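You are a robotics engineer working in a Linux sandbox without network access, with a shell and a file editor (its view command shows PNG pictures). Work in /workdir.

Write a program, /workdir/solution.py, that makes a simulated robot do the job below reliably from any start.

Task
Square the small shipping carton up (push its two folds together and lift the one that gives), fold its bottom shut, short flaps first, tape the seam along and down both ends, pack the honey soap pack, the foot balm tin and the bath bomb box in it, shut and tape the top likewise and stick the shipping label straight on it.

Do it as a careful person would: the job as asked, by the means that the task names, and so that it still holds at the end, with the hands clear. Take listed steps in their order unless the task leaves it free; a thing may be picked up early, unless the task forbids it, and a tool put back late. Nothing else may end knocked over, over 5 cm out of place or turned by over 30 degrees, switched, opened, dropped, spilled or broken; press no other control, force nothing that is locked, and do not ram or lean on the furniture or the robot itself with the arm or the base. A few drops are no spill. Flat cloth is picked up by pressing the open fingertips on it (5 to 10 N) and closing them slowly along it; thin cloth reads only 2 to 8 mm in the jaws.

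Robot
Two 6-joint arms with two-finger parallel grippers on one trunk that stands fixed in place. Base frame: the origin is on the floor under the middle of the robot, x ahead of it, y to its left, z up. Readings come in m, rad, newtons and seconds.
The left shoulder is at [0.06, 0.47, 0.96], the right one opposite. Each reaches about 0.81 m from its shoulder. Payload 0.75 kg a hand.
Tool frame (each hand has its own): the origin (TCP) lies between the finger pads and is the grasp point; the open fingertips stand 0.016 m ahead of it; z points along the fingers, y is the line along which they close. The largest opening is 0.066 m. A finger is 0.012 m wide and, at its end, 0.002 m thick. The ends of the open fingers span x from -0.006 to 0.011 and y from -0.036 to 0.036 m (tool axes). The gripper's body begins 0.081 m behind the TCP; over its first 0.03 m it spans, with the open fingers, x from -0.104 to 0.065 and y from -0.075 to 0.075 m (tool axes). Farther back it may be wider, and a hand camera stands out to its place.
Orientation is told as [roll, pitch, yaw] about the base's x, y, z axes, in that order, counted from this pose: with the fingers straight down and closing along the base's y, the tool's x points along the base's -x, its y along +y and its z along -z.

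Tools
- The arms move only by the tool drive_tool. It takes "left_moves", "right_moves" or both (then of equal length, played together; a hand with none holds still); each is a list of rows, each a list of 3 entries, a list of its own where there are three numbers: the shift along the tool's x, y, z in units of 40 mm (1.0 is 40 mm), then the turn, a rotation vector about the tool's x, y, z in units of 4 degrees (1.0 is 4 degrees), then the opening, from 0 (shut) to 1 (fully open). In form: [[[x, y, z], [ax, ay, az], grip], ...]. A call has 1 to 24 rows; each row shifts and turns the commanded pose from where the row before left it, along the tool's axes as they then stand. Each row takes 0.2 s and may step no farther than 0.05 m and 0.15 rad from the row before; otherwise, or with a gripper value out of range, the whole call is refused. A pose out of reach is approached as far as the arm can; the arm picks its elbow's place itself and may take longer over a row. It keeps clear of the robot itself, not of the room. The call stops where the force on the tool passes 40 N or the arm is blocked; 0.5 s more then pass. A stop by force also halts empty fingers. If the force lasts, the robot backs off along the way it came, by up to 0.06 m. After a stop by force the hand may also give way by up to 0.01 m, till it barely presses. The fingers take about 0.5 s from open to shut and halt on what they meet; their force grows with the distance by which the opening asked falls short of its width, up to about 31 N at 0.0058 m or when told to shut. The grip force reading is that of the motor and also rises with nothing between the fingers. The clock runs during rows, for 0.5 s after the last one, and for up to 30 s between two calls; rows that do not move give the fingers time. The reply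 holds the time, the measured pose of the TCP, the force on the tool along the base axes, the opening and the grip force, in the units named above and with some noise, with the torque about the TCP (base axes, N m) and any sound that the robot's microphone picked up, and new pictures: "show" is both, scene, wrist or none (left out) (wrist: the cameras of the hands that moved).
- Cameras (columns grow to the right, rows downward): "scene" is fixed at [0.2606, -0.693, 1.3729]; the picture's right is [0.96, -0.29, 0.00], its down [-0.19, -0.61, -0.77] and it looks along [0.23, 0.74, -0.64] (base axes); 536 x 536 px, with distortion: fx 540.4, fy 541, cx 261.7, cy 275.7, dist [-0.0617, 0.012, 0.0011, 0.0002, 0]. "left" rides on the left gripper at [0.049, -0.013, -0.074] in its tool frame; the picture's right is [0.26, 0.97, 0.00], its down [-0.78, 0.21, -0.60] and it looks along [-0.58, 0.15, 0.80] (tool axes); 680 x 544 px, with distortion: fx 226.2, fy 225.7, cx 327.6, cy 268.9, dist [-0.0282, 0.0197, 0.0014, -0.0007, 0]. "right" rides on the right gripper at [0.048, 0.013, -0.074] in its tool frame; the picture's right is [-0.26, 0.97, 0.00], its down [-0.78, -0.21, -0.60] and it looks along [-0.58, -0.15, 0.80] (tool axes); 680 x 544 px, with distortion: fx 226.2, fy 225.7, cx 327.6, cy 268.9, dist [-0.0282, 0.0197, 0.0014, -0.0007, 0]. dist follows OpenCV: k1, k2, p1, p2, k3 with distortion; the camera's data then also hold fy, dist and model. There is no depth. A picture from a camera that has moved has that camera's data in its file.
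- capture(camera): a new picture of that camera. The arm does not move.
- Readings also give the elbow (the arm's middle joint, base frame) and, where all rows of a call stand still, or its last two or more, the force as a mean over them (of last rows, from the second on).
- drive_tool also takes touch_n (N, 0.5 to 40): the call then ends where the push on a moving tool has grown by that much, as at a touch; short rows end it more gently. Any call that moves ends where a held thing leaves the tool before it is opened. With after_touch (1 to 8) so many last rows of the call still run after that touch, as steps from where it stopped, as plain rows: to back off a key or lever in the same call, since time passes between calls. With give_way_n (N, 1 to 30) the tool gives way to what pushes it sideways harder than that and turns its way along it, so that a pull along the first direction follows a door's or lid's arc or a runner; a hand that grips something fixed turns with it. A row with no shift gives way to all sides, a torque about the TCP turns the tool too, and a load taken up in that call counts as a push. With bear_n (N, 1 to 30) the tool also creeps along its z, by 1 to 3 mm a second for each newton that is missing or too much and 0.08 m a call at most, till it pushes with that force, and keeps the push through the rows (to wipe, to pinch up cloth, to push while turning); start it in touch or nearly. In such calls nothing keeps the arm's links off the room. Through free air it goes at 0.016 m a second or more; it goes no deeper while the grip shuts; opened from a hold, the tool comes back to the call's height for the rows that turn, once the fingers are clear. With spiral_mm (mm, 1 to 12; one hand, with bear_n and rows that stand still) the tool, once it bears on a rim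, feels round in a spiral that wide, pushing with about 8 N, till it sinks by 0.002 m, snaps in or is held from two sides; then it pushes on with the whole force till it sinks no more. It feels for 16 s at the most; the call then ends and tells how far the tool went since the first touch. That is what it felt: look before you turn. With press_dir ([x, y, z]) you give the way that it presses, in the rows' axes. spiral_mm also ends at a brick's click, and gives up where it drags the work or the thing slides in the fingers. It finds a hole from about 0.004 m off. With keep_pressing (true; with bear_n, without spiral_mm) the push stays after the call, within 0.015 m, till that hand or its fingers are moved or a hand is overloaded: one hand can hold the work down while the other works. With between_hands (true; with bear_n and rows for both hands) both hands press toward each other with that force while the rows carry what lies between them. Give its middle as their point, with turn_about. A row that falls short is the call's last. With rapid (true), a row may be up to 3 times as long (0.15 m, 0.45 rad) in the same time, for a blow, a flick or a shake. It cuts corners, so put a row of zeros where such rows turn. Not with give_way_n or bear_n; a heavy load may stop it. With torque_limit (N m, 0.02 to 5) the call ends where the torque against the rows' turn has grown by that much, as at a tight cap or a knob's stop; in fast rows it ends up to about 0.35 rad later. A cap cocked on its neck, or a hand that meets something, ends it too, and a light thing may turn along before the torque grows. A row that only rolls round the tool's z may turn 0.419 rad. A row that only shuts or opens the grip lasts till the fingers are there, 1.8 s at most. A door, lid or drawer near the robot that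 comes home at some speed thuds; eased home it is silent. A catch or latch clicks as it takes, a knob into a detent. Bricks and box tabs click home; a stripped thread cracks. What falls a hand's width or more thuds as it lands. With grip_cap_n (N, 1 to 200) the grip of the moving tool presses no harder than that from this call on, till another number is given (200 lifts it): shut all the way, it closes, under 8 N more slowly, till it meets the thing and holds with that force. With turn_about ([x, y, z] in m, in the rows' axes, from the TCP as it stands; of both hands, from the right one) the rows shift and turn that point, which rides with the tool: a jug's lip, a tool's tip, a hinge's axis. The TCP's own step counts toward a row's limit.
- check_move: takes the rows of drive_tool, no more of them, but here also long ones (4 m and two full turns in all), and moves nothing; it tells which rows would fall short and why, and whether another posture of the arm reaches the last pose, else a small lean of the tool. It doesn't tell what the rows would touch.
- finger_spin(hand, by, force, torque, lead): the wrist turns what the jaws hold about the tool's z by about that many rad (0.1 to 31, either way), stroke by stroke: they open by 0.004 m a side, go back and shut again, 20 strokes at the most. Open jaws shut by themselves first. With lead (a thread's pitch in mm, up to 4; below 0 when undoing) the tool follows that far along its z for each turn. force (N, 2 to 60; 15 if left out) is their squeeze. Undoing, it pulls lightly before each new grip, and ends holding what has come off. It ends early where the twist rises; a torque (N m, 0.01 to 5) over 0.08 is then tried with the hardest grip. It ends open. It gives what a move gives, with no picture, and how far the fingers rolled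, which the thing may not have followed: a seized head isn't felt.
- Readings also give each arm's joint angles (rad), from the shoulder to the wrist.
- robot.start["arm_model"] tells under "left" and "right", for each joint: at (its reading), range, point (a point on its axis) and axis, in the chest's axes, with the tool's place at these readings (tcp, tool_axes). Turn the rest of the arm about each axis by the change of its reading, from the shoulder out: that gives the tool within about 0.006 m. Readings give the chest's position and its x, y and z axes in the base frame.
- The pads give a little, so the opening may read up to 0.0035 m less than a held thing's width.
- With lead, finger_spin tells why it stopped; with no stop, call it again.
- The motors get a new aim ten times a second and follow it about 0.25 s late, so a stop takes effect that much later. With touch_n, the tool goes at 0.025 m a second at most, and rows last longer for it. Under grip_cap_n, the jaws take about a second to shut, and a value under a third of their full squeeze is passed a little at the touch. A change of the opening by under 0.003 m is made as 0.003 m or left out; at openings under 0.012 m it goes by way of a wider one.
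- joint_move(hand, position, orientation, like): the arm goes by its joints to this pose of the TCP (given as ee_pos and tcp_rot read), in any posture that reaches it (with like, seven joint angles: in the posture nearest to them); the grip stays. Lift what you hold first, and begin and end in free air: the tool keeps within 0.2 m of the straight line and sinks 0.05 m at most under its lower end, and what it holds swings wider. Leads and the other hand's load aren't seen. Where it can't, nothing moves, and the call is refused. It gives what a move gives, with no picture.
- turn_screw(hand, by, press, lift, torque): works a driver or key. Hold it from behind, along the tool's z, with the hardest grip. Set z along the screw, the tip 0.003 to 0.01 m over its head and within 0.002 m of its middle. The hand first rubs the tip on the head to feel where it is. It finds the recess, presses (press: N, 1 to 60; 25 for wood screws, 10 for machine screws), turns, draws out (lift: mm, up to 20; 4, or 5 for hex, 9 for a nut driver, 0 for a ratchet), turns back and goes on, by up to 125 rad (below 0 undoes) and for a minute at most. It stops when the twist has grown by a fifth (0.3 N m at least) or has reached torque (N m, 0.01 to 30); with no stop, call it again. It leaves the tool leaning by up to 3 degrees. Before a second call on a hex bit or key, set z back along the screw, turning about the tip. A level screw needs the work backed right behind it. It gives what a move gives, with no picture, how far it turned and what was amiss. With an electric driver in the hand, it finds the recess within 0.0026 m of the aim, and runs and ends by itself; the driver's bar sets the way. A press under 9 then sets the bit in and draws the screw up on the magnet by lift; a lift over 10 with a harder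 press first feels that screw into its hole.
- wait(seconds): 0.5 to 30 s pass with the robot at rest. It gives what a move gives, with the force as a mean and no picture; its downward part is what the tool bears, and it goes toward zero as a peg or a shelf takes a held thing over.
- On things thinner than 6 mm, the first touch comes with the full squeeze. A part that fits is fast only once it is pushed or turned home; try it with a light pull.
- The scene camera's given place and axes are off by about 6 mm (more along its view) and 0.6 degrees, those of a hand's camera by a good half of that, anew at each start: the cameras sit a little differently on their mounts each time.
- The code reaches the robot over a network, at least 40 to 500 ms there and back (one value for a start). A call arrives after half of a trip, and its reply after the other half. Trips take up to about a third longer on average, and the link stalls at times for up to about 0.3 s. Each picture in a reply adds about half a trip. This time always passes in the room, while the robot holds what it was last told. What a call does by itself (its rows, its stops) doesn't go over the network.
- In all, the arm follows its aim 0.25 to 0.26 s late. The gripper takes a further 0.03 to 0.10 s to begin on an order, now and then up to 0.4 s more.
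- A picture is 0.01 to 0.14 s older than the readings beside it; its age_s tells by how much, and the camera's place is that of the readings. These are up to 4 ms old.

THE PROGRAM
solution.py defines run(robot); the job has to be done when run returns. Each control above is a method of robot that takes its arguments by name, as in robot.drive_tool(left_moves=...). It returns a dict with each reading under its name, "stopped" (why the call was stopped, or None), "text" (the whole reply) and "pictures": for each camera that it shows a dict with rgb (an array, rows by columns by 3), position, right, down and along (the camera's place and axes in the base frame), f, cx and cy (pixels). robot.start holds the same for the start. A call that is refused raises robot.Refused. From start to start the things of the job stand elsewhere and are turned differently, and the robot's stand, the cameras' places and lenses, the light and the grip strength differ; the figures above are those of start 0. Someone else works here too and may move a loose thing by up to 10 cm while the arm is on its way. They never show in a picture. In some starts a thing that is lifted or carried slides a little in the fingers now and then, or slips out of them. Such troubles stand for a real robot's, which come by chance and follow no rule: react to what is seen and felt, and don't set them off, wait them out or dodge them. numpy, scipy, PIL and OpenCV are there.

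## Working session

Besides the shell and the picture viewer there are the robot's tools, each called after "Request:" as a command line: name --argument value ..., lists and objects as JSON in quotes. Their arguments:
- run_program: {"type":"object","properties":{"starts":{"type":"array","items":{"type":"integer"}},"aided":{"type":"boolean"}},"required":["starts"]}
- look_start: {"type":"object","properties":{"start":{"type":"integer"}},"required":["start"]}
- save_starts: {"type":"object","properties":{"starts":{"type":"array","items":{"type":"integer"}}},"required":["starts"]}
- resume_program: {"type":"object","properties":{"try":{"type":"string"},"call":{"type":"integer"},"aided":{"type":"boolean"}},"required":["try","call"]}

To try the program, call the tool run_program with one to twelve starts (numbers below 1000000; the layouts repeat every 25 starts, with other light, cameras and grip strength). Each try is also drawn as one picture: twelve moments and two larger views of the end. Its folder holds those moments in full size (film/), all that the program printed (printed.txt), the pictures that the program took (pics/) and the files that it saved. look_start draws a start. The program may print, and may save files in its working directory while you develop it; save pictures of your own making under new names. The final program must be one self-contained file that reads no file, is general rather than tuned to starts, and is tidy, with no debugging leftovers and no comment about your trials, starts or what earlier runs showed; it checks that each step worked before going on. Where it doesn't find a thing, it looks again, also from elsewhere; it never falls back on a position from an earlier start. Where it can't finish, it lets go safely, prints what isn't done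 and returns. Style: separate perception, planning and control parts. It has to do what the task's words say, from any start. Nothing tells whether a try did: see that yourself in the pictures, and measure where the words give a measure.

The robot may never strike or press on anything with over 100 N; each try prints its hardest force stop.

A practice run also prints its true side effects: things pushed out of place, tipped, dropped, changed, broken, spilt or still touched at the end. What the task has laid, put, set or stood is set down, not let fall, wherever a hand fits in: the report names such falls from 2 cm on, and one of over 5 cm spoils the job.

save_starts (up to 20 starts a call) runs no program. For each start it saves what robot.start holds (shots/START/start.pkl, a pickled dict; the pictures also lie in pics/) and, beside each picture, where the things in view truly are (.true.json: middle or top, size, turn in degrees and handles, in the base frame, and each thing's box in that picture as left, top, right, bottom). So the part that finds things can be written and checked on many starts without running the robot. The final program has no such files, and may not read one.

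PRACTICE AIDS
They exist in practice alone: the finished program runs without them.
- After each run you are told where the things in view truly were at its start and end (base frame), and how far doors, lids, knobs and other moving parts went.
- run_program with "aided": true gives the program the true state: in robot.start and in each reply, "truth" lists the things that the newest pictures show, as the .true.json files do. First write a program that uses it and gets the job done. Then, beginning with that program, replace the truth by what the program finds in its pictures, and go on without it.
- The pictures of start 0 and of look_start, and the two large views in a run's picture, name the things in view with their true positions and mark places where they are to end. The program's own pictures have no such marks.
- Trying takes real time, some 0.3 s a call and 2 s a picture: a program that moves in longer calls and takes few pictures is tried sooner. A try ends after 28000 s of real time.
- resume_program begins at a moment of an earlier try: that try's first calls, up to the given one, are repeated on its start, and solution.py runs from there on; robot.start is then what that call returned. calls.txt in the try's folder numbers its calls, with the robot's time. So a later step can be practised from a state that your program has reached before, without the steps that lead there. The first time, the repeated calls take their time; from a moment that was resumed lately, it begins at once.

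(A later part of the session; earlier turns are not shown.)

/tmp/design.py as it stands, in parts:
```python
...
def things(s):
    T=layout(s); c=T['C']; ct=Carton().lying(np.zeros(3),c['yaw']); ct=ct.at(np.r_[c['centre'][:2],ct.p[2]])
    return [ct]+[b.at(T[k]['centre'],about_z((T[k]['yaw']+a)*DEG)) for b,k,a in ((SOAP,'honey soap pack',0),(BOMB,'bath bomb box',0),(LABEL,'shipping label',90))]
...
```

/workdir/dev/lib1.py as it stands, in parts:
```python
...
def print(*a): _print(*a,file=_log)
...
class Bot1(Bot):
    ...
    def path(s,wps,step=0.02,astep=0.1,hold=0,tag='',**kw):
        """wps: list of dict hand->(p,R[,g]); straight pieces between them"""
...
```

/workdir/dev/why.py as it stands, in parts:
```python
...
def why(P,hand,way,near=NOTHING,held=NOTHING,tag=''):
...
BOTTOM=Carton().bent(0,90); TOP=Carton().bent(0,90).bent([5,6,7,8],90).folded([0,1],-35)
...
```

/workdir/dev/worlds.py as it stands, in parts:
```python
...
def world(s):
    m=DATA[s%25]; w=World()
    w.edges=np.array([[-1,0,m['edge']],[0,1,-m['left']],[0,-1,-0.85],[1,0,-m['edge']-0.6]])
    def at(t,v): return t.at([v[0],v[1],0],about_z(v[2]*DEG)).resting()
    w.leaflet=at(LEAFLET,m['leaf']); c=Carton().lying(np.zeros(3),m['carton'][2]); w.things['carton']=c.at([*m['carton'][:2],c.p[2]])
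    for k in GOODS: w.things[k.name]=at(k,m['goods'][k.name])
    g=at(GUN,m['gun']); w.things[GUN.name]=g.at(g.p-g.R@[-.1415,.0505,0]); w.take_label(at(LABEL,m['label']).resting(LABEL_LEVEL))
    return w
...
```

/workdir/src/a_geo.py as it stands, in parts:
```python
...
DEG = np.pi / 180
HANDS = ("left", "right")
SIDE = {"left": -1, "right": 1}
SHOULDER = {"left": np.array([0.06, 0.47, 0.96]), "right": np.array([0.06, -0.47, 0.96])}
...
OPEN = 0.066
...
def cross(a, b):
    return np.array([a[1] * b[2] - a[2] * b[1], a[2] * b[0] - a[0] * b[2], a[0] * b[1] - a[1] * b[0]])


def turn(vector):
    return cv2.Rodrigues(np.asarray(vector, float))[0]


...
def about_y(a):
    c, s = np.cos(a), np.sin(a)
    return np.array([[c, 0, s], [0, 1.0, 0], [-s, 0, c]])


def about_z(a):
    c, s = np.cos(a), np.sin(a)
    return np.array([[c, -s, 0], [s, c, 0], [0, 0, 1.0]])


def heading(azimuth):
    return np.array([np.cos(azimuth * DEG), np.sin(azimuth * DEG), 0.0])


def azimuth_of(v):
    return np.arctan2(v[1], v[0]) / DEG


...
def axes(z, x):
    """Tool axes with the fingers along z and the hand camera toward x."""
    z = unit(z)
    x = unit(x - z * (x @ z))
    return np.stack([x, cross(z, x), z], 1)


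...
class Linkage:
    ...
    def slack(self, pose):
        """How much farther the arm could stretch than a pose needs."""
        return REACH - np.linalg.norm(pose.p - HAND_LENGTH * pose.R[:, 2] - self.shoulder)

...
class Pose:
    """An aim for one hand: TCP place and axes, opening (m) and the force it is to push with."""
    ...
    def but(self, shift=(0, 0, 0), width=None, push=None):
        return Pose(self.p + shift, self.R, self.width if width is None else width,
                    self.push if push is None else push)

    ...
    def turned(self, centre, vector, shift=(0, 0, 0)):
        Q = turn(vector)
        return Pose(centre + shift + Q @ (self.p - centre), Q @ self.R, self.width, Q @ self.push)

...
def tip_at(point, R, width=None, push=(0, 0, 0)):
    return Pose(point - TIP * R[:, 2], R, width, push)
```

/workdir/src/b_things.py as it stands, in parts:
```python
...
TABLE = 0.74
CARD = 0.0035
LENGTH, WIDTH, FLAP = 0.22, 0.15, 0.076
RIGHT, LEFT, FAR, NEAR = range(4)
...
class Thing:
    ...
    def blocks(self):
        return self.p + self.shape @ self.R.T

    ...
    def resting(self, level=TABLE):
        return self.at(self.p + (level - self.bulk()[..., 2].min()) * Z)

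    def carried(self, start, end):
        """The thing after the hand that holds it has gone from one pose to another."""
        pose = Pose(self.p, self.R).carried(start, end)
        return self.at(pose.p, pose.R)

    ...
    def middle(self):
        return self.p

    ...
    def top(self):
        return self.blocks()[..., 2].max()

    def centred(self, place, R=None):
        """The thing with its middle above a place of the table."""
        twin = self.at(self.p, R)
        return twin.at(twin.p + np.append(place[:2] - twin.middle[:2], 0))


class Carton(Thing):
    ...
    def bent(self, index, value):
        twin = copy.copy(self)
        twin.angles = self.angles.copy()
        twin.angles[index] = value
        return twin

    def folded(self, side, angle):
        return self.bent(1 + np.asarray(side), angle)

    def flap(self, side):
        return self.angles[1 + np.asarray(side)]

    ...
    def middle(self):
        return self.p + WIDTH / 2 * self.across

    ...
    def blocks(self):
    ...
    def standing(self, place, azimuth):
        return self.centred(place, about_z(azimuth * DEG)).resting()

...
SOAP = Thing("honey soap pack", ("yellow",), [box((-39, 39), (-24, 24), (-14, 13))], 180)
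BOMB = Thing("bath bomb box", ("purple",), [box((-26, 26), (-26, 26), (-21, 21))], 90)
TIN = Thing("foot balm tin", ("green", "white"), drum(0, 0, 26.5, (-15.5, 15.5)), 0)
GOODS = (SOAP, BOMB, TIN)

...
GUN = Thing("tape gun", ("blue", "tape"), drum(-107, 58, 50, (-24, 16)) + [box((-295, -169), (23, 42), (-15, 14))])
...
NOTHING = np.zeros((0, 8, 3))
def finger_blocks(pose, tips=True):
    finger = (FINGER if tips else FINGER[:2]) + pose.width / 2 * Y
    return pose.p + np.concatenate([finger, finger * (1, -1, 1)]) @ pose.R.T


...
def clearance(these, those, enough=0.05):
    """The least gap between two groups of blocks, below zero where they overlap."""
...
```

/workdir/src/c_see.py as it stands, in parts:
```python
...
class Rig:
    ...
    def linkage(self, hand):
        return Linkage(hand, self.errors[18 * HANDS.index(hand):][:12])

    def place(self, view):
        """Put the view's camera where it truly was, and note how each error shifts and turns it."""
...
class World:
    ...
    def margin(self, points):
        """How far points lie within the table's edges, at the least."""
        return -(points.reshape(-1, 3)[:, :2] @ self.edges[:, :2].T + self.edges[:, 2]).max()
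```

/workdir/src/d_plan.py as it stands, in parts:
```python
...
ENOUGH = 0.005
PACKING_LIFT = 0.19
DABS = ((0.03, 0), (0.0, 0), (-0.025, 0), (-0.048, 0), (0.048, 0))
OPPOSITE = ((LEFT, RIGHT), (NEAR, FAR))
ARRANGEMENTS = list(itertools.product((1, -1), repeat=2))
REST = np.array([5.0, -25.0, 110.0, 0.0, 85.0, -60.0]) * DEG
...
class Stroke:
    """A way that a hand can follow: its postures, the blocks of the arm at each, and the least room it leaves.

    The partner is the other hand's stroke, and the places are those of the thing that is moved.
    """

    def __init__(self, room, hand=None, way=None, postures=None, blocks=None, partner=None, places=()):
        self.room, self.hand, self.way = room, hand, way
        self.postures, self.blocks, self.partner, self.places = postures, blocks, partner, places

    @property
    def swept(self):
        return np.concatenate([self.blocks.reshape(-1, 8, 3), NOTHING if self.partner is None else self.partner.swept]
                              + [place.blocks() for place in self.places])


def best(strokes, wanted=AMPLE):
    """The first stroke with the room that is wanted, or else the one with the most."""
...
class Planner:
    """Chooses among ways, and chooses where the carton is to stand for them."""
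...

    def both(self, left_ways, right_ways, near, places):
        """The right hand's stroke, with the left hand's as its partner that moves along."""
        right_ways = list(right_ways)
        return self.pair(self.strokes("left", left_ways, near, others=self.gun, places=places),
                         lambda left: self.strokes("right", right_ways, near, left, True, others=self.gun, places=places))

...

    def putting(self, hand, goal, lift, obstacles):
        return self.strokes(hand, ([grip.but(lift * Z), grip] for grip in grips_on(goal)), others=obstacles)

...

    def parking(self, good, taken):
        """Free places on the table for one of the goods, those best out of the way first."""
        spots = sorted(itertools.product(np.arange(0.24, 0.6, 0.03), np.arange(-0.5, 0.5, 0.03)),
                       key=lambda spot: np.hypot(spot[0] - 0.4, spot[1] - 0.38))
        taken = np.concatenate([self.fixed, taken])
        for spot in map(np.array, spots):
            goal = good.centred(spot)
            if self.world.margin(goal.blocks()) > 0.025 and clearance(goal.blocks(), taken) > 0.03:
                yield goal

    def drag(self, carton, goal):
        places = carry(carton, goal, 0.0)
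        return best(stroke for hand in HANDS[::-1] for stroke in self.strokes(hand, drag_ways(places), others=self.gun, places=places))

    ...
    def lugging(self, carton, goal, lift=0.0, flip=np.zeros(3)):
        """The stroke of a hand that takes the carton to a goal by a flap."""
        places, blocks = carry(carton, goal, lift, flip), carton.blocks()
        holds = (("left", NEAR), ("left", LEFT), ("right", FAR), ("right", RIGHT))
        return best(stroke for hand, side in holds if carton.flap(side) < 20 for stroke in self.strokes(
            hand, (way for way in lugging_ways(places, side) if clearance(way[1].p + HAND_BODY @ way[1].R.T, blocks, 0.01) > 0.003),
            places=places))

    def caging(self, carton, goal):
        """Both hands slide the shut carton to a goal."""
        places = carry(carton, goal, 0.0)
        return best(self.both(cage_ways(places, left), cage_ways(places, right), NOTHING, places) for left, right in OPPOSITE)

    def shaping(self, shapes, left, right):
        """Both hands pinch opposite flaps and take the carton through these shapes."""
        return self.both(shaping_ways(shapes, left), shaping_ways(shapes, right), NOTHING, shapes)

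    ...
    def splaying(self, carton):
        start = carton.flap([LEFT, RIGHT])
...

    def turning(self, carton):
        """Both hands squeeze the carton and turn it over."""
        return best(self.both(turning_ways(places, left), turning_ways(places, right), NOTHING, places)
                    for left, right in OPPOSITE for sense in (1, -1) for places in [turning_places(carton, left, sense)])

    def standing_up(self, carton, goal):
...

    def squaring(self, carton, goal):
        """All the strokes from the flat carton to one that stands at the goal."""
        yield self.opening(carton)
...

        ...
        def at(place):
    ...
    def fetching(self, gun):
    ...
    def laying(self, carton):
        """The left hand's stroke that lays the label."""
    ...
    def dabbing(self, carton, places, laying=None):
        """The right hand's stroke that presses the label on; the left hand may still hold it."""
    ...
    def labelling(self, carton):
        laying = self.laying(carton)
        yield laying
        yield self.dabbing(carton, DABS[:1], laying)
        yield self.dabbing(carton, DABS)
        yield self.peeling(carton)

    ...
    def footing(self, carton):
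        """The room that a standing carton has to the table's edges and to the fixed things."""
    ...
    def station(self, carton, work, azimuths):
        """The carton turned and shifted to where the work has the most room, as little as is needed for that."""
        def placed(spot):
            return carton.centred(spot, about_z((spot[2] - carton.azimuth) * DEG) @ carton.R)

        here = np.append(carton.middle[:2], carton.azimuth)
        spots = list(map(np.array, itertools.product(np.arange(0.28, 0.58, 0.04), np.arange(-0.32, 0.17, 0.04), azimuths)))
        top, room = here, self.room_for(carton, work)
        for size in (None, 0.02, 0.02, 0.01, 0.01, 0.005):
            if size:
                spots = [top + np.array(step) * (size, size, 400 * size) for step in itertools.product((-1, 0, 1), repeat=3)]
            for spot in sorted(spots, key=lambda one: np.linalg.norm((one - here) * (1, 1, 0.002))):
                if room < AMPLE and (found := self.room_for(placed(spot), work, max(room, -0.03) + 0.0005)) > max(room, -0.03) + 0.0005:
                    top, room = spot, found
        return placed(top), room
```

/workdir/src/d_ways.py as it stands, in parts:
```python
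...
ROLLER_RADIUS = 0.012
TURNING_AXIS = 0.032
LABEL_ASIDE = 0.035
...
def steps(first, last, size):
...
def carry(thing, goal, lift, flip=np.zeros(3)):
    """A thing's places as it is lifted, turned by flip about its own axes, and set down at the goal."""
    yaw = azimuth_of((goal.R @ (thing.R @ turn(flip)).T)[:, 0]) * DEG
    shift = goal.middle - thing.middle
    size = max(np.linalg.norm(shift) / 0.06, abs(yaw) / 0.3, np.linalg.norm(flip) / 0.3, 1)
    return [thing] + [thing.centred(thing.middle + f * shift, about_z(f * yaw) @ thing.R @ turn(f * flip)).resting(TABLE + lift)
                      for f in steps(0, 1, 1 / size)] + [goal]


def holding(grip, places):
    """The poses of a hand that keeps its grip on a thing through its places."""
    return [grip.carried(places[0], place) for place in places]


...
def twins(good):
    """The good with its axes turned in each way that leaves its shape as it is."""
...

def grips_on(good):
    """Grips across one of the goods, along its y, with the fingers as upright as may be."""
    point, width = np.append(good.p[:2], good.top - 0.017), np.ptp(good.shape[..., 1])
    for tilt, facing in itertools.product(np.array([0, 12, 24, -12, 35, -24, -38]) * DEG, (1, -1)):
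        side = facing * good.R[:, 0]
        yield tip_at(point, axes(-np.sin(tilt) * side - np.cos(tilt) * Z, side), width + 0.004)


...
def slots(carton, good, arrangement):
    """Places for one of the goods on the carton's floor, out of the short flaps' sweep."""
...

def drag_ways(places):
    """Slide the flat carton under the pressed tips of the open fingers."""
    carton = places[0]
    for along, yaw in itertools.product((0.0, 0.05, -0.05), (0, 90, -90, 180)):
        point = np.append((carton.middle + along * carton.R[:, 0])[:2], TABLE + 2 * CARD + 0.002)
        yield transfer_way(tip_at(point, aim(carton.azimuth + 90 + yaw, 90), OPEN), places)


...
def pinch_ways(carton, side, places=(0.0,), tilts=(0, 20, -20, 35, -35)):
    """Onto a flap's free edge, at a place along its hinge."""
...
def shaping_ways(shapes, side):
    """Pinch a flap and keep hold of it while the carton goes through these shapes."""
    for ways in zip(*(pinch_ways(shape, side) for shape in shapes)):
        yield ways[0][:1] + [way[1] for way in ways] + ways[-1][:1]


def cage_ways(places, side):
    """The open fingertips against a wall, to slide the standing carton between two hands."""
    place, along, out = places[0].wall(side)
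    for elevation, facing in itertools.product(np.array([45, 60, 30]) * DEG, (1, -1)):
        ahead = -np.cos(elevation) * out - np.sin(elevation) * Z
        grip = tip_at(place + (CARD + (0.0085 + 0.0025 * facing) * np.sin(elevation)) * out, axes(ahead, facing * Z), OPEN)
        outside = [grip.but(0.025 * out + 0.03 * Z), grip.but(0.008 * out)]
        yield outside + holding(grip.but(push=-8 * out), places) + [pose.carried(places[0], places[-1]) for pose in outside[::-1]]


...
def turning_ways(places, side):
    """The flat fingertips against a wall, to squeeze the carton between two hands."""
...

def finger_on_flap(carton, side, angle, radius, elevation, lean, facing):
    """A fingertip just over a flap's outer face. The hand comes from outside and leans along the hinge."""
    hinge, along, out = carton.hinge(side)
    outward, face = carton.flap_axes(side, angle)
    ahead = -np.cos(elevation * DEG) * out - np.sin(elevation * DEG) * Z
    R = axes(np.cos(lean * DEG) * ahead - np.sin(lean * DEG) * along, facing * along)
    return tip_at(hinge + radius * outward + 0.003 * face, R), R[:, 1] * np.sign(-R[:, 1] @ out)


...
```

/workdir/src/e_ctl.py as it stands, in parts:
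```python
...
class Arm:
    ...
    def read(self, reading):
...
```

```bash
cd /workdir; cat > /tmp/p3.py <<'E'
import sys; sys.path.insert(0,'/workdir/dev')
from why import *
w=world(2); P=Planner(w)
S=BOTTOM.folded(range(4),90).standing(np.array([0.44,-0.04]),-35); G=S.standing(np.array([0.44,-0.04]),-75)
pl=carry(S,G,0)
for side,hand in ((LEFT,'left'),(RIGHT,'right'),(NEAR,'left'),(FAR,'right')):
    for way in list(cage_ways(pl,side))[:4]: why(P,hand,way,tag=f'cage{side}')
T=TOP.standing(np.array([0.40,0.08]),-45)
names=['rail','cube','block','mount','wrist','fore','f0','f1','f2','f0','f1','f2']
for good in GOODS:
    goal=list(slots(T,good,(1,1)))[0]
    for g in list(grips_on(goal))[:10]:
        b=np.concatenate([g.p+HAND_BODY@g.R.T,finger_blocks(g)]); C=np.array([[clearance(x[None],y[None]) for y in T.blocks()] for x in b]); i,j=np.unravel_index(C.argmin(),C.shape)
        print(good.name,g.R[:,2].round(2),(g.R[:,0]@T.R).round(1),(C.min(1)*1e3).round(),i,j,'slack',round(P.linkage['left'].slack(g.but(0.19*Z))*1e3))
E
python3 /tmp/p3.py
```

```text
cage1 left slack [  -8.   -3.   -2.   -2.  -57. -108. -154. -154. -159. -173.]
cage1 left slack [  -8.   -2.   -2.   -2.  -56. -106. -152. -152. -157. -171.]
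cage1 left slack [ -11.   -5.   -5.   -5.  -50.  -93. -132. -132. -136. -151.]
cage1 left slack [ -11.   -5.   -5.   -5.  -49.  -91. -129. -129. -134. -148.]
cage0 right   limits q4 -124
cage0 right   limits q6 -86
cage0 right   limits q4 -124
cage0 right slack 202 leeway -45 (lim q2 47, q5 -42..-8 q4 -112..119 q6 -81..104) near 50 rail@0/10 trunk 50 leaflet 50 feeder 50
cage0 right   limits q6 -77
cage0 right   limits q4 -40
cage0 right slack 168 leeway 24 (lim q2 47, q5 24..46 q4 -34..12 q6 -20..71) near 50 rail@0/10 trunk 50 leaflet 50 feeder 50
cage0 right   limits q6 -76
cage3 left   limits q6 -101
cage3 left   limits q4 -83
cage3 left slack 204 leeway -42 (lim q2 48, q5 6..30 q4 -75..76 q6 -95..94) near 50 rail@0/10 trunk 50 leaflet 50 feeder 50
cage3 left   limits q6 -100
cage3 left   limits q6 -59
cage3 left   limits q4 -34
cage3 left slack 162 leeway 25 (lim q2 46, q5 27..39 q4 -26..28 q6 -53..47) near 50 rail@0/10 trunk 50 leaflet 50 feeder 50
cage3 left   limits q6 -58
cage2 right slack [-76. -64. -60. -60.  -3.  59. 122. 122. 123. 119.]
cage2 right slack [-74. -62. -58. -58.  -1.  59. 122. 122. 122. 119.]
cage2 right slack [-60. -47. -43. -43.   6.  58. 111. 111. 112. 108.]
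cage2 right slack [-58. -45. -41. -41.   7.  58. 110. 110. 112. 108.]
honey soap pack [-0. -0. -1.] [0. 1. 0.] [  4.  10. -21.  15.  40.  47.  34.  16.  31.  34.  13.] 2 4 slack 78
honey soap pack [ 0.  0. -1.] [-0. -1.  0.] [  4.  10. -21.  15.  40.  31.  34.  13.  47.  34.  16.] 2 5 slack 78
honey soap pack [-0.15 -0.15 -0.98] [ 0.   1.  -0.2] [ 4. -9.  9. 16. 21. 28. 30. 14. 28. 30. 11.] 1 1 slack 80
honey soap pack [ 0.15  0.15 -0.98] [-0.  -1.  -0.2] [ 4. -9.  9. 16. 21. 28. 30. 11. 28. 30. 14.] 1 0 slack 74
honey soap pack [-0.29 -0.29 -0.91] [-0.   0.9 -0.4] [  4. -11.  39.  -5.  -0.  16.  28.  12.  16.  24.   9.] 1 1 slack 83
honey soap pack [ 0.29  0.29 -0.91] [ 0.  -0.9 -0.4] [  4. -11.  39.  -5.  -0.  16.  24.   9.  16.  28.  12.] 1 0 slack 71
honey soap pack [ 0.15  0.15 -0.98] [0.  1.  0.2] [  4.  26. -17.  -4.  21.  28.  30.  15.  28.  30.  11.] 2 4 slack 74
honey soap pack [-0.15 -0.15 -0.98] [-0.  -1.   0.2] [  4.  26. -17.  -4.  21.  28.  30.  11.  28.  30.  15.] 2 5 slack 80
honey soap pack [-0.41 -0.41 -0.82] [ 0.   0.8 -0.6] [ -4.  -2.  50. -24. -21.   6.  23.  10.   6.  19.   7.] 3 5 slack 85
honey soap pack [ 0.41  0.41 -0.82] [-0.  -0.8 -0.6] [ -4.  -2.  50. -24. -21.   6.  19.   7.   6.  23.  10.] 3 4 slack 69
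bath bomb box [-0. -0. -1.] [0. 1. 0.] [  7. -14.  14.  18.  28.  15.  24.  28.  15.  24.  30.] 1 5 slack 19
bath bomb box [ 0.  0. -1.] [-0. -1.  0.] [  7.  42. -30.   2.  28.  15.  24.  30.  15.  24.  28.] 2 5 slack 19
bath bomb box [-0.15 -0.15 -0.98] [ 0.   1.  -0.2] [ 7. -3. 44. -3.  5. -0. 15. 26. -0. 15. 28.] 1 5 slack 19
bath bomb box [ 0.15  0.15 -0.98] [-0.  -1.  -0.2] [ 7. 26. -9. 25. 47. 25. 29. 29. 25. 29. 26.] 2 5 slack 18
bath bomb box [-0.29 -0.29 -0.91] [-0.   0.9 -0.4] [-10.  20.  50. -25. -18. -16.   7.  24. -16.   7.  24.] 3 5 slack 19
bath bomb box [ 0.29  0.29 -0.91] [ 0.  -0.9 -0.4] [ 7.  5. 21. 30. 35. 36. 34. 27. 32. 34. 24.] 1 4 slack 18
bath bomb box [ 0.15  0.15 -0.98] [0.  1.  0.2] [  7.   7. -14.  31.  47.  25.  29.  26.  25.  29.  30.] 2 4 slack 18
bath bomb box [-0.15 -0.15 -0.98] [-0.  -1.   0.2] [  7.  50.   1. -22.   5.  -0.  15.  30.  -0.  15.  26.] 3 5 slack 19
bath bomb box [-0.41 -0.41 -0.82] [ 0.   0.8 -0.6] [-22.  30.  50. -44. -35. -26.   1.  22. -26.   1.  22.] 3 5 slack 20
bath bomb box [ 0.41  0.41 -0.82] [-0.  -0.8 -0.6] [ 7. -6. 47.  8. 13. 37. 34. 25. 32. 34. 22.] 1 0 slack 18
foot balm tin [-0. -0. -1.] [0. 1. 0.] [  5.  42. -25.  -4.  22.  15.  24.  17.  15.  24.  20.] 2 4 slack 17
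foot balm tin [ 0.  0. -1.] [-0. -1.  0.] [  5. -20.   8.  12.  22.  15.  24.  20.  15.  24.  17.] 1 4 slack 17
foot balm tin [-0.15 -0.15 -0.98] [ 0.   1.  -0.2] [  5.  23. -15.  19.  38.  25.  29.  15.  25.  29.  18.] 2 4 slack 22
foot balm tin [ 0.15  0.15 -0.98] [-0.  -1.  -0.2] [  4.   3.  37. -10.  -1.  -1.  15.  18.  -1.  15.  15.] 3 4 slack 12
foot balm tin [-0.29 -0.29 -0.91] [-0.   0.9 -0.4] [ 5.  5. 15. 26. 31. 29. 28. 13. 36. 28. 16.] 0 6 slack 27
foot balm tin [ 0.29  0.29 -0.91] [ 0.  -0.9 -0.4] [-15.  21.  50. -31. -24. -16.   7.  16. -16.   7.  13.] 3 4 slack 7
foot balm tin [ 0.15  0.15 -0.98] [0.  1.  0.2] [  4.  50.   7. -28.  -1.  -1.  15.  15.  -1.  15.  19.] 3 4 slack 12
foot balm tin [-0.15 -0.15 -0.98] [-0.  -1.   0.2] [  5.   1. -20.  28.  38.  25.  29.  19.  25.  29.  15.] 2 5 slack 22
foot balm tin [-0.41 -0.41 -0.82] [ 0.   0.8 -0.6] [ 5. -6. 41.  2.  7. 29. 23. 11. 38. 24. 14.] 1 1 slack 31
foot balm tin [ 0.41  0.41 -0.82] [-0.  -0.8 -0.6] [-15.  30.  50. -46. -28. -26.   1.  14. -26.   1.  11.] 3 4 slack 2
```

```bash
cd /workdir; cat > /tmp/p4.py <<'E'
import sys; sys.path.insert(0,'/workdir/dev')
from why import *
for fl in (-35,-42):
  T=TOP.folded([0,1],fl).standing(np.array([0.0,0.0]),0); B=T.blocks()[:8]
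  for good,s,ws in ((SOAP,-0.03,(0,0.01,0.02,0.03,-0.01,-0.02,-0.03)),(BOMB,0.028,(0.028,0.034,-0.028,-0.034)),(TIN,0.03,(0.028,0.034,-0.028,-0.034))):
    res=[]
    for w,tilt,lean,gap in itertools.product(ws,range(-12,40,4),(0,4,8),(0.004,0.012)):
        goal=good.centred(np.array([s,w]),about_z(90*DEG)).resting(TABLE+2*CARD+gap)
        side=goal.R[:,0]; t=tilt*DEG
        g=tip_at(np.append(goal.p[:2],goal.top-0.013),axes(-np.sin(t)*side-np.cos(t)*Z,side),np.ptp(good.shape[...,1])+0.004).turned(goal.p,-np.sign(s)*lean*DEG*Y)
        c=clearance(np.concatenate([(p.p+HAND_BODY@p.R.T) for p in (g,g.but(0.04*Z))]+[finger_blocks(g)]),B)
        res.append((round(c*1e3,1),w,tilt,lean,gap))
    for gap in (0.004,0.012): print(fl,good.name,sorted([r for r in res if r[4]==gap])[::-1][:5])
E
python3 /tmp/p4.py | sed 's/np.float64//g'
```

```text
-35 honey soap pack [((5.9), -0.03, 20, 4, 0.004), ((5.0), -0.03, 20, 0, 0.004), ((4.9), -0.02, 16, 0, 0.004), ((4.5), -0.03, 20, 8, 0.004), ((4.2), -0.02, 16, 4, 0.004)]
-35 honey soap pack [((9.1), -0.03, 20, 4, 0.012), ((8.4), -0.03, 20, 8, 0.012), ((6.6), -0.02, 16, 4, 0.012), ((5.9), -0.02, 16, 8, 0.012), ((5.0), -0.02, 16, 0, 0.012)]
-35 bath bomb box [((11.3), -0.034, 20, 4, 0.004), ((9.8), -0.034, 20, 8, 0.004), ((9.6), -0.028, 20, 4, 0.004), ((8.8), -0.028, 20, 8, 0.004), ((8.1), -0.034, 24, 4, 0.004)]
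-35 bath bomb box [((14.4), -0.034, 20, 8, 0.012), ((12.5), -0.034, 20, 4, 0.012), ((12.4), -0.028, 20, 4, 0.012), ((11.6), -0.028, 20, 8, 0.012), ((11.4), -0.034, 24, 4, 0.012)]
-35 foot balm tin [((7.3), -0.034, 24, 8, 0.004), ((7.3), -0.034, 24, 4, 0.004), ((6.3), -0.028, 20, 8, 0.004), ((6.3), -0.028, 20, 4, 0.004), ((5.0), -0.028, 20, 0, 0.004)]
-35 foot balm tin [((9.6), -0.034, 20, 4, 0.012), ((8.6), -0.028, 20, 4, 0.012), ((8.1), -0.034, 20, 8, 0.012), ((7.8), -0.028, 20, 8, 0.012), ((7.3), -0.034, 24, 8, 0.012)]
-42 honey soap pack [((8.3), -0.03, 20, 8, 0.004), ((8.3), -0.03, 20, 4, 0.004), ((5.0), -0.03, 20, 0, 0.004), ((4.9), -0.02, 16, 0, 0.004), ((4.4), -0.02, 16, 4, 0.004)]
-42 honey soap pack [((9.2), -0.03, 20, 4, 0.012), ((8.4), -0.03, 20, 8, 0.012), ((7.6), -0.03, 16, 4, 0.012), ((6.6), -0.02, 16, 4, 0.012), ((6.0), -0.03, 16, 8, 0.012)]
-42 bath bomb box [((14.5), -0.034, 20, 8, 0.004), ((12.7), -0.028, 16, 4, 0.004), ((12.5), -0.034, 20, 4, 0.004), ((12.1), -0.028, 16, 8, 0.004), ((9.7), -0.028, 20, 4, 0.004)]
-42 bath bomb box [((17.4), -0.028, 16, 8, 0.012), ((17.3), -0.034, 20, 8, 0.012), ((13.0), -0.034, 16, 8, 0.012), ((12.7), -0.028, 16, 4, 0.012), ((12.7), -0.034, 16, 4, 0.012)]
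-42 foot balm tin [((10.1), -0.034, 20, 8, 0.004), ((10.1), -0.034, 20, 4, 0.004), ((7.3), -0.034, 24, 8, 0.004), ((7.3), -0.034, 24, 4, 0.004), ((6.4), -0.028, 16, 4, 0.004)]
-42 foot balm tin [((13.5), -0.034, 20, 8, 0.012), ((10.4), -0.028, 16, 4, 0.012), ((10.1), -0.028, 16, 8, 0.012), ((10.1), -0.034, 20, 4, 0.012), ((8.6), -0.028, 20, 4, 0.012)]
```

```bash
cd /workdir; python3 - <<'E'
s=open('src/b_things.py').read()
s=s.replace("GOODS = (SOAP, BOMB, TIN)","GOODS = (SOAP, TIN, BOMB)")
open('src/b_things.py','w').write(s)
s=open('src/d_ways.py').read()
old=s[s.index('    return [thing] + [thing.centred(thing.middle + f'):s.index('def holding')]
new='''    aloft = [thing.centred(thing.middle + f * shift, about_z(f * yaw) @ thing.R @ turn(f * flip)) for f in steps(0, 1, 1 / size)]
    return [thing] + [place.resting(TABLE + lift) for place in aloft[:-1] + [goal]] + [goal]


'''
s=s.replace(old,new)
old=s[s.index('def grips_on(good):'):s.index('def drag_ways')]
new='''def grip_on(good, tilt):
    """A grip across the top of one of the goods, along its y, with the wrist tilted toward its x."""
    R = good.R @ axes(-np.sin(tilt * DEG) * X - np.cos(tilt * DEG) * Z, X)
    return tip_at(good.p + (good.shape[..., 2].max() - 0.015) * good.R[:, 2], R, np.ptp(good.shape[..., 1]) + 0.004)


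def transfer_way(grip, places):
    """Come from above, take a thing through its places, and leave upward."""
    way = holding(grip, places)
    return [grip.but(0.06 * Z, OPEN), grip.but(width=OPEN)] + way[1:] + [way[-2].but(0.02 * Z)]


def slots(carton, good, arrangement):
    """Places for one of the goods in the carton, out of the short flaps' sweep, and the grips that fit in there.

    The hand leans toward the carton's middle, both across and along the seam.
    """
    end, side = arrangement
    for along, across in {SOAP.name: ((-0.03, -0.027), (-0.03, 0.027)), TIN.name: ((0.03, -0.033 * side),),
                          BOMB.name: ((0.028, 0.033 * side),)}[good.name]:
        R = carton.R @ about_y(-np.sign(end * along) * 5 * DEG) @ about_z(-np.sign(across) * 90 * DEG)
        goal = good.centred(carton.middle + carton.R @ (end * along, across, 0), R).resting(TABLE + 2 * CARD + 0.006)
        yield goal, grip_on(goal, 20)


'''
s=s.replace(old,new)
old=s[s.index('def cage_ways'):s.index('def finger_on_flap')]
new='''def corner_ways(places, hand, elevations, height, force):
    """The open fingertips astride an upright corner, so that two hands hold the shut carton along its diagonal."""
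    side = SIDE[hand]
    point = side * ((LENGTH / 2 + CARD) * X - (WIDTH / 2 + CARD) * Y - OPEN / 2 * heading(-35) [[1, 0, 2]] * -1) + height * Z

    def pose(place, elevation, facing, gap=0.0):
        ahead, tips = side * place.R @ heading(145), facing * place.R @ heading(55)
        down = np.tan(elevation * DEG) * (tips * tips[2] - Z)
        return tip_at(place.middle + place.R @ point - (gap + 0.008 * np.sin(np.arctan(np.linalg.norm(down)))) * ahead,
                      axes(ahead + down, cross(tips, ahead + down)), OPEN, (gap == 0) * force * side * place.R @ heading(162))

    for how in itertools.product(elevations, (1, -1)):
        first, last = ([pose(place, *how, 0.04).but(0.04 * Z), pose(place, *how, 0.008)] for place in (places[0], places[-1]))
        yield first + [pose(place, *how) for place in places] + last[::-1]


def turning_places(carton, sense):
    """The carton's places as it is lifted off its open flaps, turned over about its diagonal and set down."""
    axis = Pose(carton.middle + TURNING_AXIS * Z, np.eye(3))
    places = [carton.carried(axis, Pose(np.append(axis.p[:2], TABLE + 0.18), turn(sense * a * carton.R @ heading(145))))
              for a in steps(0, np.pi, 0.3)]
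    return [carton] + places + [places[-1].resting(TABLE + 0.002)]


'''
new=new.replace(" - OPEN / 2 * heading(-35) [[1, 0, 2]] * -1)"," + OPEN / 2 * heading(125))")
s=s.replace(old,new).replace("TURNING_AXIS = 0.032","TURNING_AXIS = -0.028")
s=s.replace('''    for ways in zip(*(pinch_ways(shape, side) for shape in shapes)):''','''    for ways in zip(*(pinch_ways(shape, side) for shape in shapes)):''')
open('src/d_ways.py','w').write(s)

s=open('src/d_plan.py').read()
old=s[s.index('    def putting(self'):s.index('    def parking')]
new='''    def putting(self, hand, grip, lift, obstacles=NOTHING):
        return best(self.strokes(hand, [[grip.but(lift * Z), grip]], others=obstacles))

    def transfer(self, good, goals, lift, obstacles):
        """The stroke that takes one of the goods to the first goal, given with its grip, that a hand can bring it to."""
        def strokes():
            for goal, grip in goals:
                for hand in (hand for hand in HANDS if self.putting(hand, grip, lift).room > 0):
                    for twin in sorted(twins(good), key=lambda one: -one.R[:, 0] @ goal.R[:, 0]):
                        places = carry(twin, goal, lift)
                        way = transfer_way(grip.carried(goal, twin), places)
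                        yield from self.strokes(hand, [way], others=obstacles, places=places)

        return best(strokes(), ENOUGH)

    def arranging(self, carton, arrangement):
        """The room that the left hand has to bring the goods into the carton in an arrangement."""
        return min(max(self.putting("left", grip, PACKING_LIFT).room for _, grip in slots(carton, good, arrangement))
                   for good in GOODS)

    def packing(self, carton):
        yield Stroke(max(self.arranging(carton, arrangement) for arrangement in ARRANGEMENTS))

'''
s=s.replace(old,new)
old=s[s.index('    def parking'):s.index('    def drag')]
new='''    def parking(self, good, taken):
        """Free places on the table for one of the goods, each with its grips; those best out of the way first."""
        spots = sorted(itertools.product(np.arange(0.24, 0.6, 0.03), np.arange(-0.5, 0.5, 0.03)),
                       key=lambda spot: np.hypot(spot[0] - 0.4, spot[1] - 0.38))
        taken = np.concatenate([self.fixed, taken])
        for spot in map(np.array, spots):
            goal = good.centred(spot, about_z(azimuth_of(SHOULDER["left"][:2] - spot) * DEG)).resting(TABLE + 0.002)
            if self.world.margin(goal.blocks()) > 0.025 and clearance(goal.blocks(), taken) > 0.03:
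                yield from ((twin, grip_on(twin, tilt)) for tilt in (0, 20, -20, -38) for twin in twins(goal))

'''
s=s.replace(old,new)
s=s.replace('''        return best(self.both(cage_ways(places, left), cage_ways(places, right), NOTHING, places) for left, right in OPPOSITE)''',
'''        return self.both(*(corner_ways(places, hand, (45, 30, 60), 0.005, 7) for hand in HANDS), places)''')
s=s.replace('''        return best(self.both(turning_ways(places, left), turning_ways(places, right), NOTHING, places)
                    for left, right in OPPOSITE for sense in (1, -1) for places in [turning_places(carton, left, sense)])''',
'''        return best(self.both(*(corner_ways(places, hand, (20,), TURNING_AXIS, 12) for hand in HANDS), places)
                    for places in (turning_places(carton, sense) for sense in (1, -1)))''')
s=s.replace("shaping_ways(shapes, right), NOTHING, shapes)","shaping_ways(shapes, right), shapes)")
s=s.replace("def both(self, left_ways, right_ways, near, places)","def both(self, left_ways, right_ways, places)")
s=s.replace('''self.strokes("left", left_ways, near, others''','''self.strokes("left", left_ways, others''').replace('''right_ways, near, left, True''','''right_ways, NOTHING, left, True''')
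s=s.replace("OPPOSITE = ((LEFT, RIGHT), (NEAR, FAR))\n","").replace("PACKING_LIFT = 0.19","PACKING_LIFT = 0.185")
open('src/d_plan.py','w').write(s)
E
cat > /tmp/p2.py <<'E'
import sys; sys.path.insert(0,'/workdir/dev')
from why import *
def f(c,r,t0): return f'{c.middle[0]:.2f} {c.middle[1]:+.2f} {c.azimuth:+4.0f} r{r*1e3:3.0f} {time.time()-t0:2.0f}s'
def one(s):
    w=world(s); P=Planner(w); o=f'{s:2d} e{-w.edges[0,2]*-1:.2f}'
    t0=time.time(); B,room=P.station(BOTTOM.standing(np.array([0.39,-0.06]),-33),P.sealing,(-25,-35,-45)); o+=' | seal '+f(B,room,t0)
    S=B.folded(range(4),90)
    t0=time.time(); c,room=P.station(S,lambda c:iter([P.turning(c)]),(-65,-50,-35,-20)); o+=' | turn '+f(c,room,t0)+f' cage {P.caging(S,c).room*1e3:3.0f}'
    U=TOP.folded([0,1],0).standing(c.middle,c.azimuth-70)
    t0=time.time(); c,room=P.station(U,lambda c:iter([P.splaying(c)]),(-45,-30,-15,0,15)); o+=' | splay '+f(c,room,t0)+f' lug {P.lugging(U,c).room*1e3:3.0f}'
    U=c.folded([0,1],-38)
    t0=time.time(); c,room=P.station(U,P.packing,(-45,-30,-15)); o+=' | pack '+f(c,room,t0)+f' lug {P.lugging(U,c).room*1e3:3.0f}'
    t0=time.time(); T,room=P.station(c,P.closing,(-25,-35,-45)); o+=' | top '+f(T,room,t0)+f' lug {P.lugging(c,T).room*1e3:3.0f}'
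    S=T.folded(range(4),90)
    t0=time.time(); c,room=P.station(S,P.labelling,(-45,-30,-15,0)); o+=' | label '+f(c,room,t0)+f' cage {P.caging(S,c).room*1e3:3.0f} gun {P.fetching(w.things[GUN.name]).room*1e3:.0f}'
    print(o,flush=True)
if __name__=='__main__':
    import multiprocessing as mp
    mp.Pool(2).map(one,[int(a) for a in sys.argv[1:]] or range(25),1)
E
export OMP_NUM_THREADS=1; time timeout 550 python3 /tmp/p2.py 2 0 18 21 23 11
```

```text
 2 e0.27 | seal 0.44 -0.04  -35 r 12  0s | turn 0.44 -0.04  -35 r 12  0s cage  12 | splay 0.44 -0.00  -30 r 12  1s lug  11 | pack 0.40 +0.16   -7 r 12  1s lug -24 | top 0.44 -0.00  -35 r 12  1s lug -25 | label 0.44 -0.04  -15 r 12  1s cage -15 gun 12
 0 e0.33 | seal 0.48 -0.08  -45 r 12  1s | turn 0.48 -0.08  -45 r 12  0s cage  12 | splay 0.48 -0.10  -30 r 12  8s lug  12 | pack 0.48 +0.12  -30 r 12  1s lug  12 | top 0.47 -0.03  -39 r 12  3s lug  12 | label 0.47 -0.03  -39 r 12  0s cage  12 gun 12
18 e0.28 | seal 0.42 -0.10  -45 r 12  1s | turn 0.44 -0.20  -50 r 12  2s cage  12 | splay 0.40 +0.06   -7 r  9 13s lug -39 | pack 0.44 +0.12  -45 r 12  0s lug  11 | top 0.41 -0.08  -47 r  9  4s lug -36 | label 0.44 -0.20  -30 r 12  0s cage  12 gun 12
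21 e0.37 | seal 0.50 -0.07  -43 r 10  1s | turn 0.52 -0.08  -50 r 12  0s cage  12 | splay 0.50 -0.09  -14 r 11 11s lug  12 | pack 0.50 +0.12  -23 r  8  1s lug  12 | top 0.49 -0.03  -35 r  2  6s lug  12 | label 0.52 -0.04  -30 r 12  0s cage -24 gun 4
11 e0.20 | seal 0.39 -0.06  -33 r 12  0s | turn 0.40 -0.04  -35 r 12  0s cage  12 | splay 0.36 -0.04  -30 r 12  0s lug  12 | pack 0.36 +0.04  -30 r 12  0s lug  12 | top 0.37 -0.05  -37 r 12  5s lug  12 | label 0.37 -0.05  -37 r 12  0s cage  12 gun 12multiprocessing.pool.RemoteTraceback: 
"""
Traceback (most recent call last):
  File "/tmp/p2.py", line 15, in one
    t0=time.time(); c,room=P.station(S,P.labelling,(-45,-30,-15,0)); o+=' | label '+f(c,room,t0)+f' cage {P.caging(S,c).room*1e3:3.0f} gun {P.fetching(w.things[GUN.name]).room*1e3:.0f}'
                           ~~~~~~~~~^^^^^^^^^^^^^^^^^^^^^^^^^^^^^^^
  File "/workdir/src/d_plan.py", line 337, in station
    if room < AMPLE and (found := self.room_for(placed(spot), work, max(room, -0.03) + 0.0005)) > max(room, -0.03) + 0.0005:
                                  ~~~~~~~~~~~~~^^^^^^^^^^^^^^^^^^^^^^^^^^^^^^^^^^^^^^^^^^^^^^^
  File "/workdir/src/d_plan.py", line 320, in room_for
    while room > floor and (stroke := next(strokes, None)):
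                                      ~~~~^^^^^^^^^^^^^^^
  File "/workdir/src/d_plan.py", line 292, in labelling
    yield self.dabbing(carton, DABS[:1], laying)
          ~~~~~~~~~~~~^^^^^^^^^^^^^^^^^^^^^^^^^^
  File "/workdir/src/d_plan.py", line 286, in dabbing
    holder = NOTHING if laying is None else laying.blocks[-4:].reshape(-1, 8, 3)
                                            ~~~~~~~~~~~~~^^^^^
TypeError: 'NoneType' object is not subscriptable
"""

The above exception was the direct cause of the following exception:

Traceback (most recent call last):
  File "/tmp/p2.py", line 19, in <module>
    mp.Pool(2).map(one,[int(a) for a in sys.argv[1:]] or range(25),1)
    ~~~~~~~~~~~~~~^^^^^^^^^^^^^^^^^^^^^^^^^^^^^^^^^^^^^^^^^^^^^^^^^^^
TypeError: 'NoneType' object is not subscriptable

real	0m38.155s
user	1m9.795s
sys	0m0.186s
```

```bash
cd /workdir; python3 - <<'E'
s=open('src/d_plan.py').read()
s=s.replace('''        yield laying
        yield self.dabbing(carton, DABS[:1], laying)
''','''        yield laying
        yield self.dabbing(carton, DABS[:1], laying) if laying.way else laying
''')
s=s.replace('''    def shaping(self''','''    def moving(self, carton, goal):
        """The stroke that brings the carton to a goal, or else the first of two that do."""
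        mover = self.drag if carton.fold < 10 else self.caging if min(carton.flap(range(4))) > 70 else self.lugging
        direct = mover(carton, goal)
        if direct.room > ENOUGH / 2:
            return direct
        for x, y, share in itertools.product((0, -0.03, -0.06, -0.09, 0.04), (0, 0.06, -0.06), (0.5, 0, 1)):
            via = carton.placed((carton.middle + goal.middle) / 2 + (x, y, 0),
                                carton.azimuth + share * (goal.azimuth - carton.azimuth))
            if self.footing(via) > 0:
                first = mover(carton, via)
                if first.room > ENOUGH / 2 and mover(via, goal).room > ENOUGH / 2:
                    return first
        return direct

    def shaping(self''')
s=s.replace('''        def placed(spot):
            return carton.centred(spot, about_z((spot[2] - carton.azimuth) * DEG) @ carton.R)

''','').replace('placed(spot), work','carton.placed(spot, spot[2]), work').replace('return placed(top), room','return carton.placed(top, top[2]), room')
open('src/d_plan.py','w').write(s)
s=open('src/b_things.py').read()
s=s.replace('''    @property
    def azimuth(self):''','''    def placed(self, place, azimuth):
        return self.centred(place, about_z((azimuth - self.azimuth) * DEG) @ self.R)

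    @property
    def azimuth(self):''')
open('src/b_things.py','w').write(s)
E
cat > /tmp/p1.py <<'E'
import sys; sys.path.insert(0,'/workdir/dev')
from why import *
def f(c,r,t0): return f'{c.middle[0]:.2f} {c.middle[1]:+.2f} {c.azimuth:+4.0f} r{r*1e3:3.0f} {time.time()-t0:2.0f}s'
def one(s):
    w=world(s); P=Planner(w); o=f'{s:2d} e{-w.edges[0,2]*-1:.2f}'
    t0=time.time(); B,room=P.station(BOTTOM.standing(np.array([0.39,-0.06]),-33),P.closing,(-25,-35,-45))
    if room<0.006: B,room=P.station(B,P.short_flaps,(-30,-45,-60,-75))
    o+=' | B '+f(B,room,t0); c0=w.carton; o+=' | now '+f(c0,0,time.time())
    t0=time.time(); c,room=P.station(c0,lambda c:itertools.islice(P.squaring(c,B),3),(-110,-100,-90,-80,-70,-60)); o+=' | flat '+f(c,room,t0)
    T=c.at(c.p-0.03*c.R[:,0]).bent(0,90)
    t0=time.time(); c,room=P.station(T,lambda c:iter([P.standing_up(c,B)]),(-110,-100,-90,-80,-70,-60,-45)); o+=' | tube '+f(c,room,t0)+f' lug {P.moving(T,c).room*1e3:.0f}'
    k=P.standing_up(c,B)
    if k.way: o+=f' {k.hand} z{k.way[1].R[:,2].round(1)} y{k.way[1].R[:,1].round(1)}'
    print(o,flush=True)
if __name__=='__main__':
    import multiprocessing as mp
    mp.Pool(2).map(one,[int(a) for a in sys.argv[1:]] or range(25),1)
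E
export OMP_NUM_THREADS=1; time timeout 550 python3 /tmp/p1.py 2 0 18 21 23 11 4 7
```

```text
 2 e0.27 | B 0.44 -0.04  -35 r 12  0s | now 0.44 -0.22  -90 r  0  0s | flat 0.44 -0.16  -80 r 12  0s | tube 0.44 -0.08  -80 r 12  0s lug 12 left z[ 0.7  0.1 -0.7] y[-0.2  1.   0. ]
 0 e0.33 | B 0.46 -0.04  -37 r 10  3s | now 0.48 -0.14  -96 r  0  0s | flat 0.48 -0.12 -100 r 12  0s | tube 0.50 -0.02 -100 r 12  0s lug 12 left z[ 0.9 -0.2 -0.3] y[0.2 1.  0. ]
21 e0.37 | B 0.48 -0.00  -75 r 12  4s | now 0.51 -0.16  -72 r  0  0s | flat 0.52 -0.16  -80 r 12  0s | tube 0.56 -0.04 -100 r 12  5s lug 12 left z[ 1.  -0.2  0. ] y[0.2 1.  0. ]
18 e0.28 | B 0.41 -0.08  -45 r  7  1s | now 0.52 -0.30  -23 r  0  0s | flat 0.44 -0.24  -70 r 12  0s | tube 0.40 -0.24 -110 r  9 68s lug -13 left z[ 0.4 -0.9  0. ] y[ 0.  0. -1.]
23 e0.19 | B 0.33 -0.12  -51 r 12  1s | now 0.29 -0.34  -90 r  0  0s | flat 0.32 -0.20  -90 r 12  0s | tube 0.36 -0.32 -114 r 12 64s lug -31 left z[ 0.3 -1.   0. ] y[ 0.  0. -1.]
11 e0.20 | B 0.39 -0.06  -33 r 12  0s | now 0.34 -0.21  -69 r  0  0s | flat 0.32 -0.20  -90 r 12  0s | tube 0.40 -0.08 -100 r 12  7s lug -5 left z[ 0.7 -0.1 -0.7] y[0.2 1.  0. ]
 7 e0.27 | B 0.44 -0.04  -35 r 12  0s | now 0.40 -0.31  -84 r  0  0s | flat 0.36 -0.20  -90 r 12  1s | tube 0.40 -0.12 -100 r 12  2s lug 10 left z[ 0.5 -0.8  0. ] y[ 0.  0. -1.]
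 4 e0.34 | B 0.47 -0.03  -39 r  7  2s | now 0.45 -0.25  -83 r  0  0s | flat 0.42 -0.26  -82 r 12  0s | tube 0.43 -0.20  -80 r 12 45s lug 10 left z[ 0.8 -0.6  0. ] y[ 0.  0. -1.]
real	2m6.608s
user	3m35.093s
sys	0m0.166s
```

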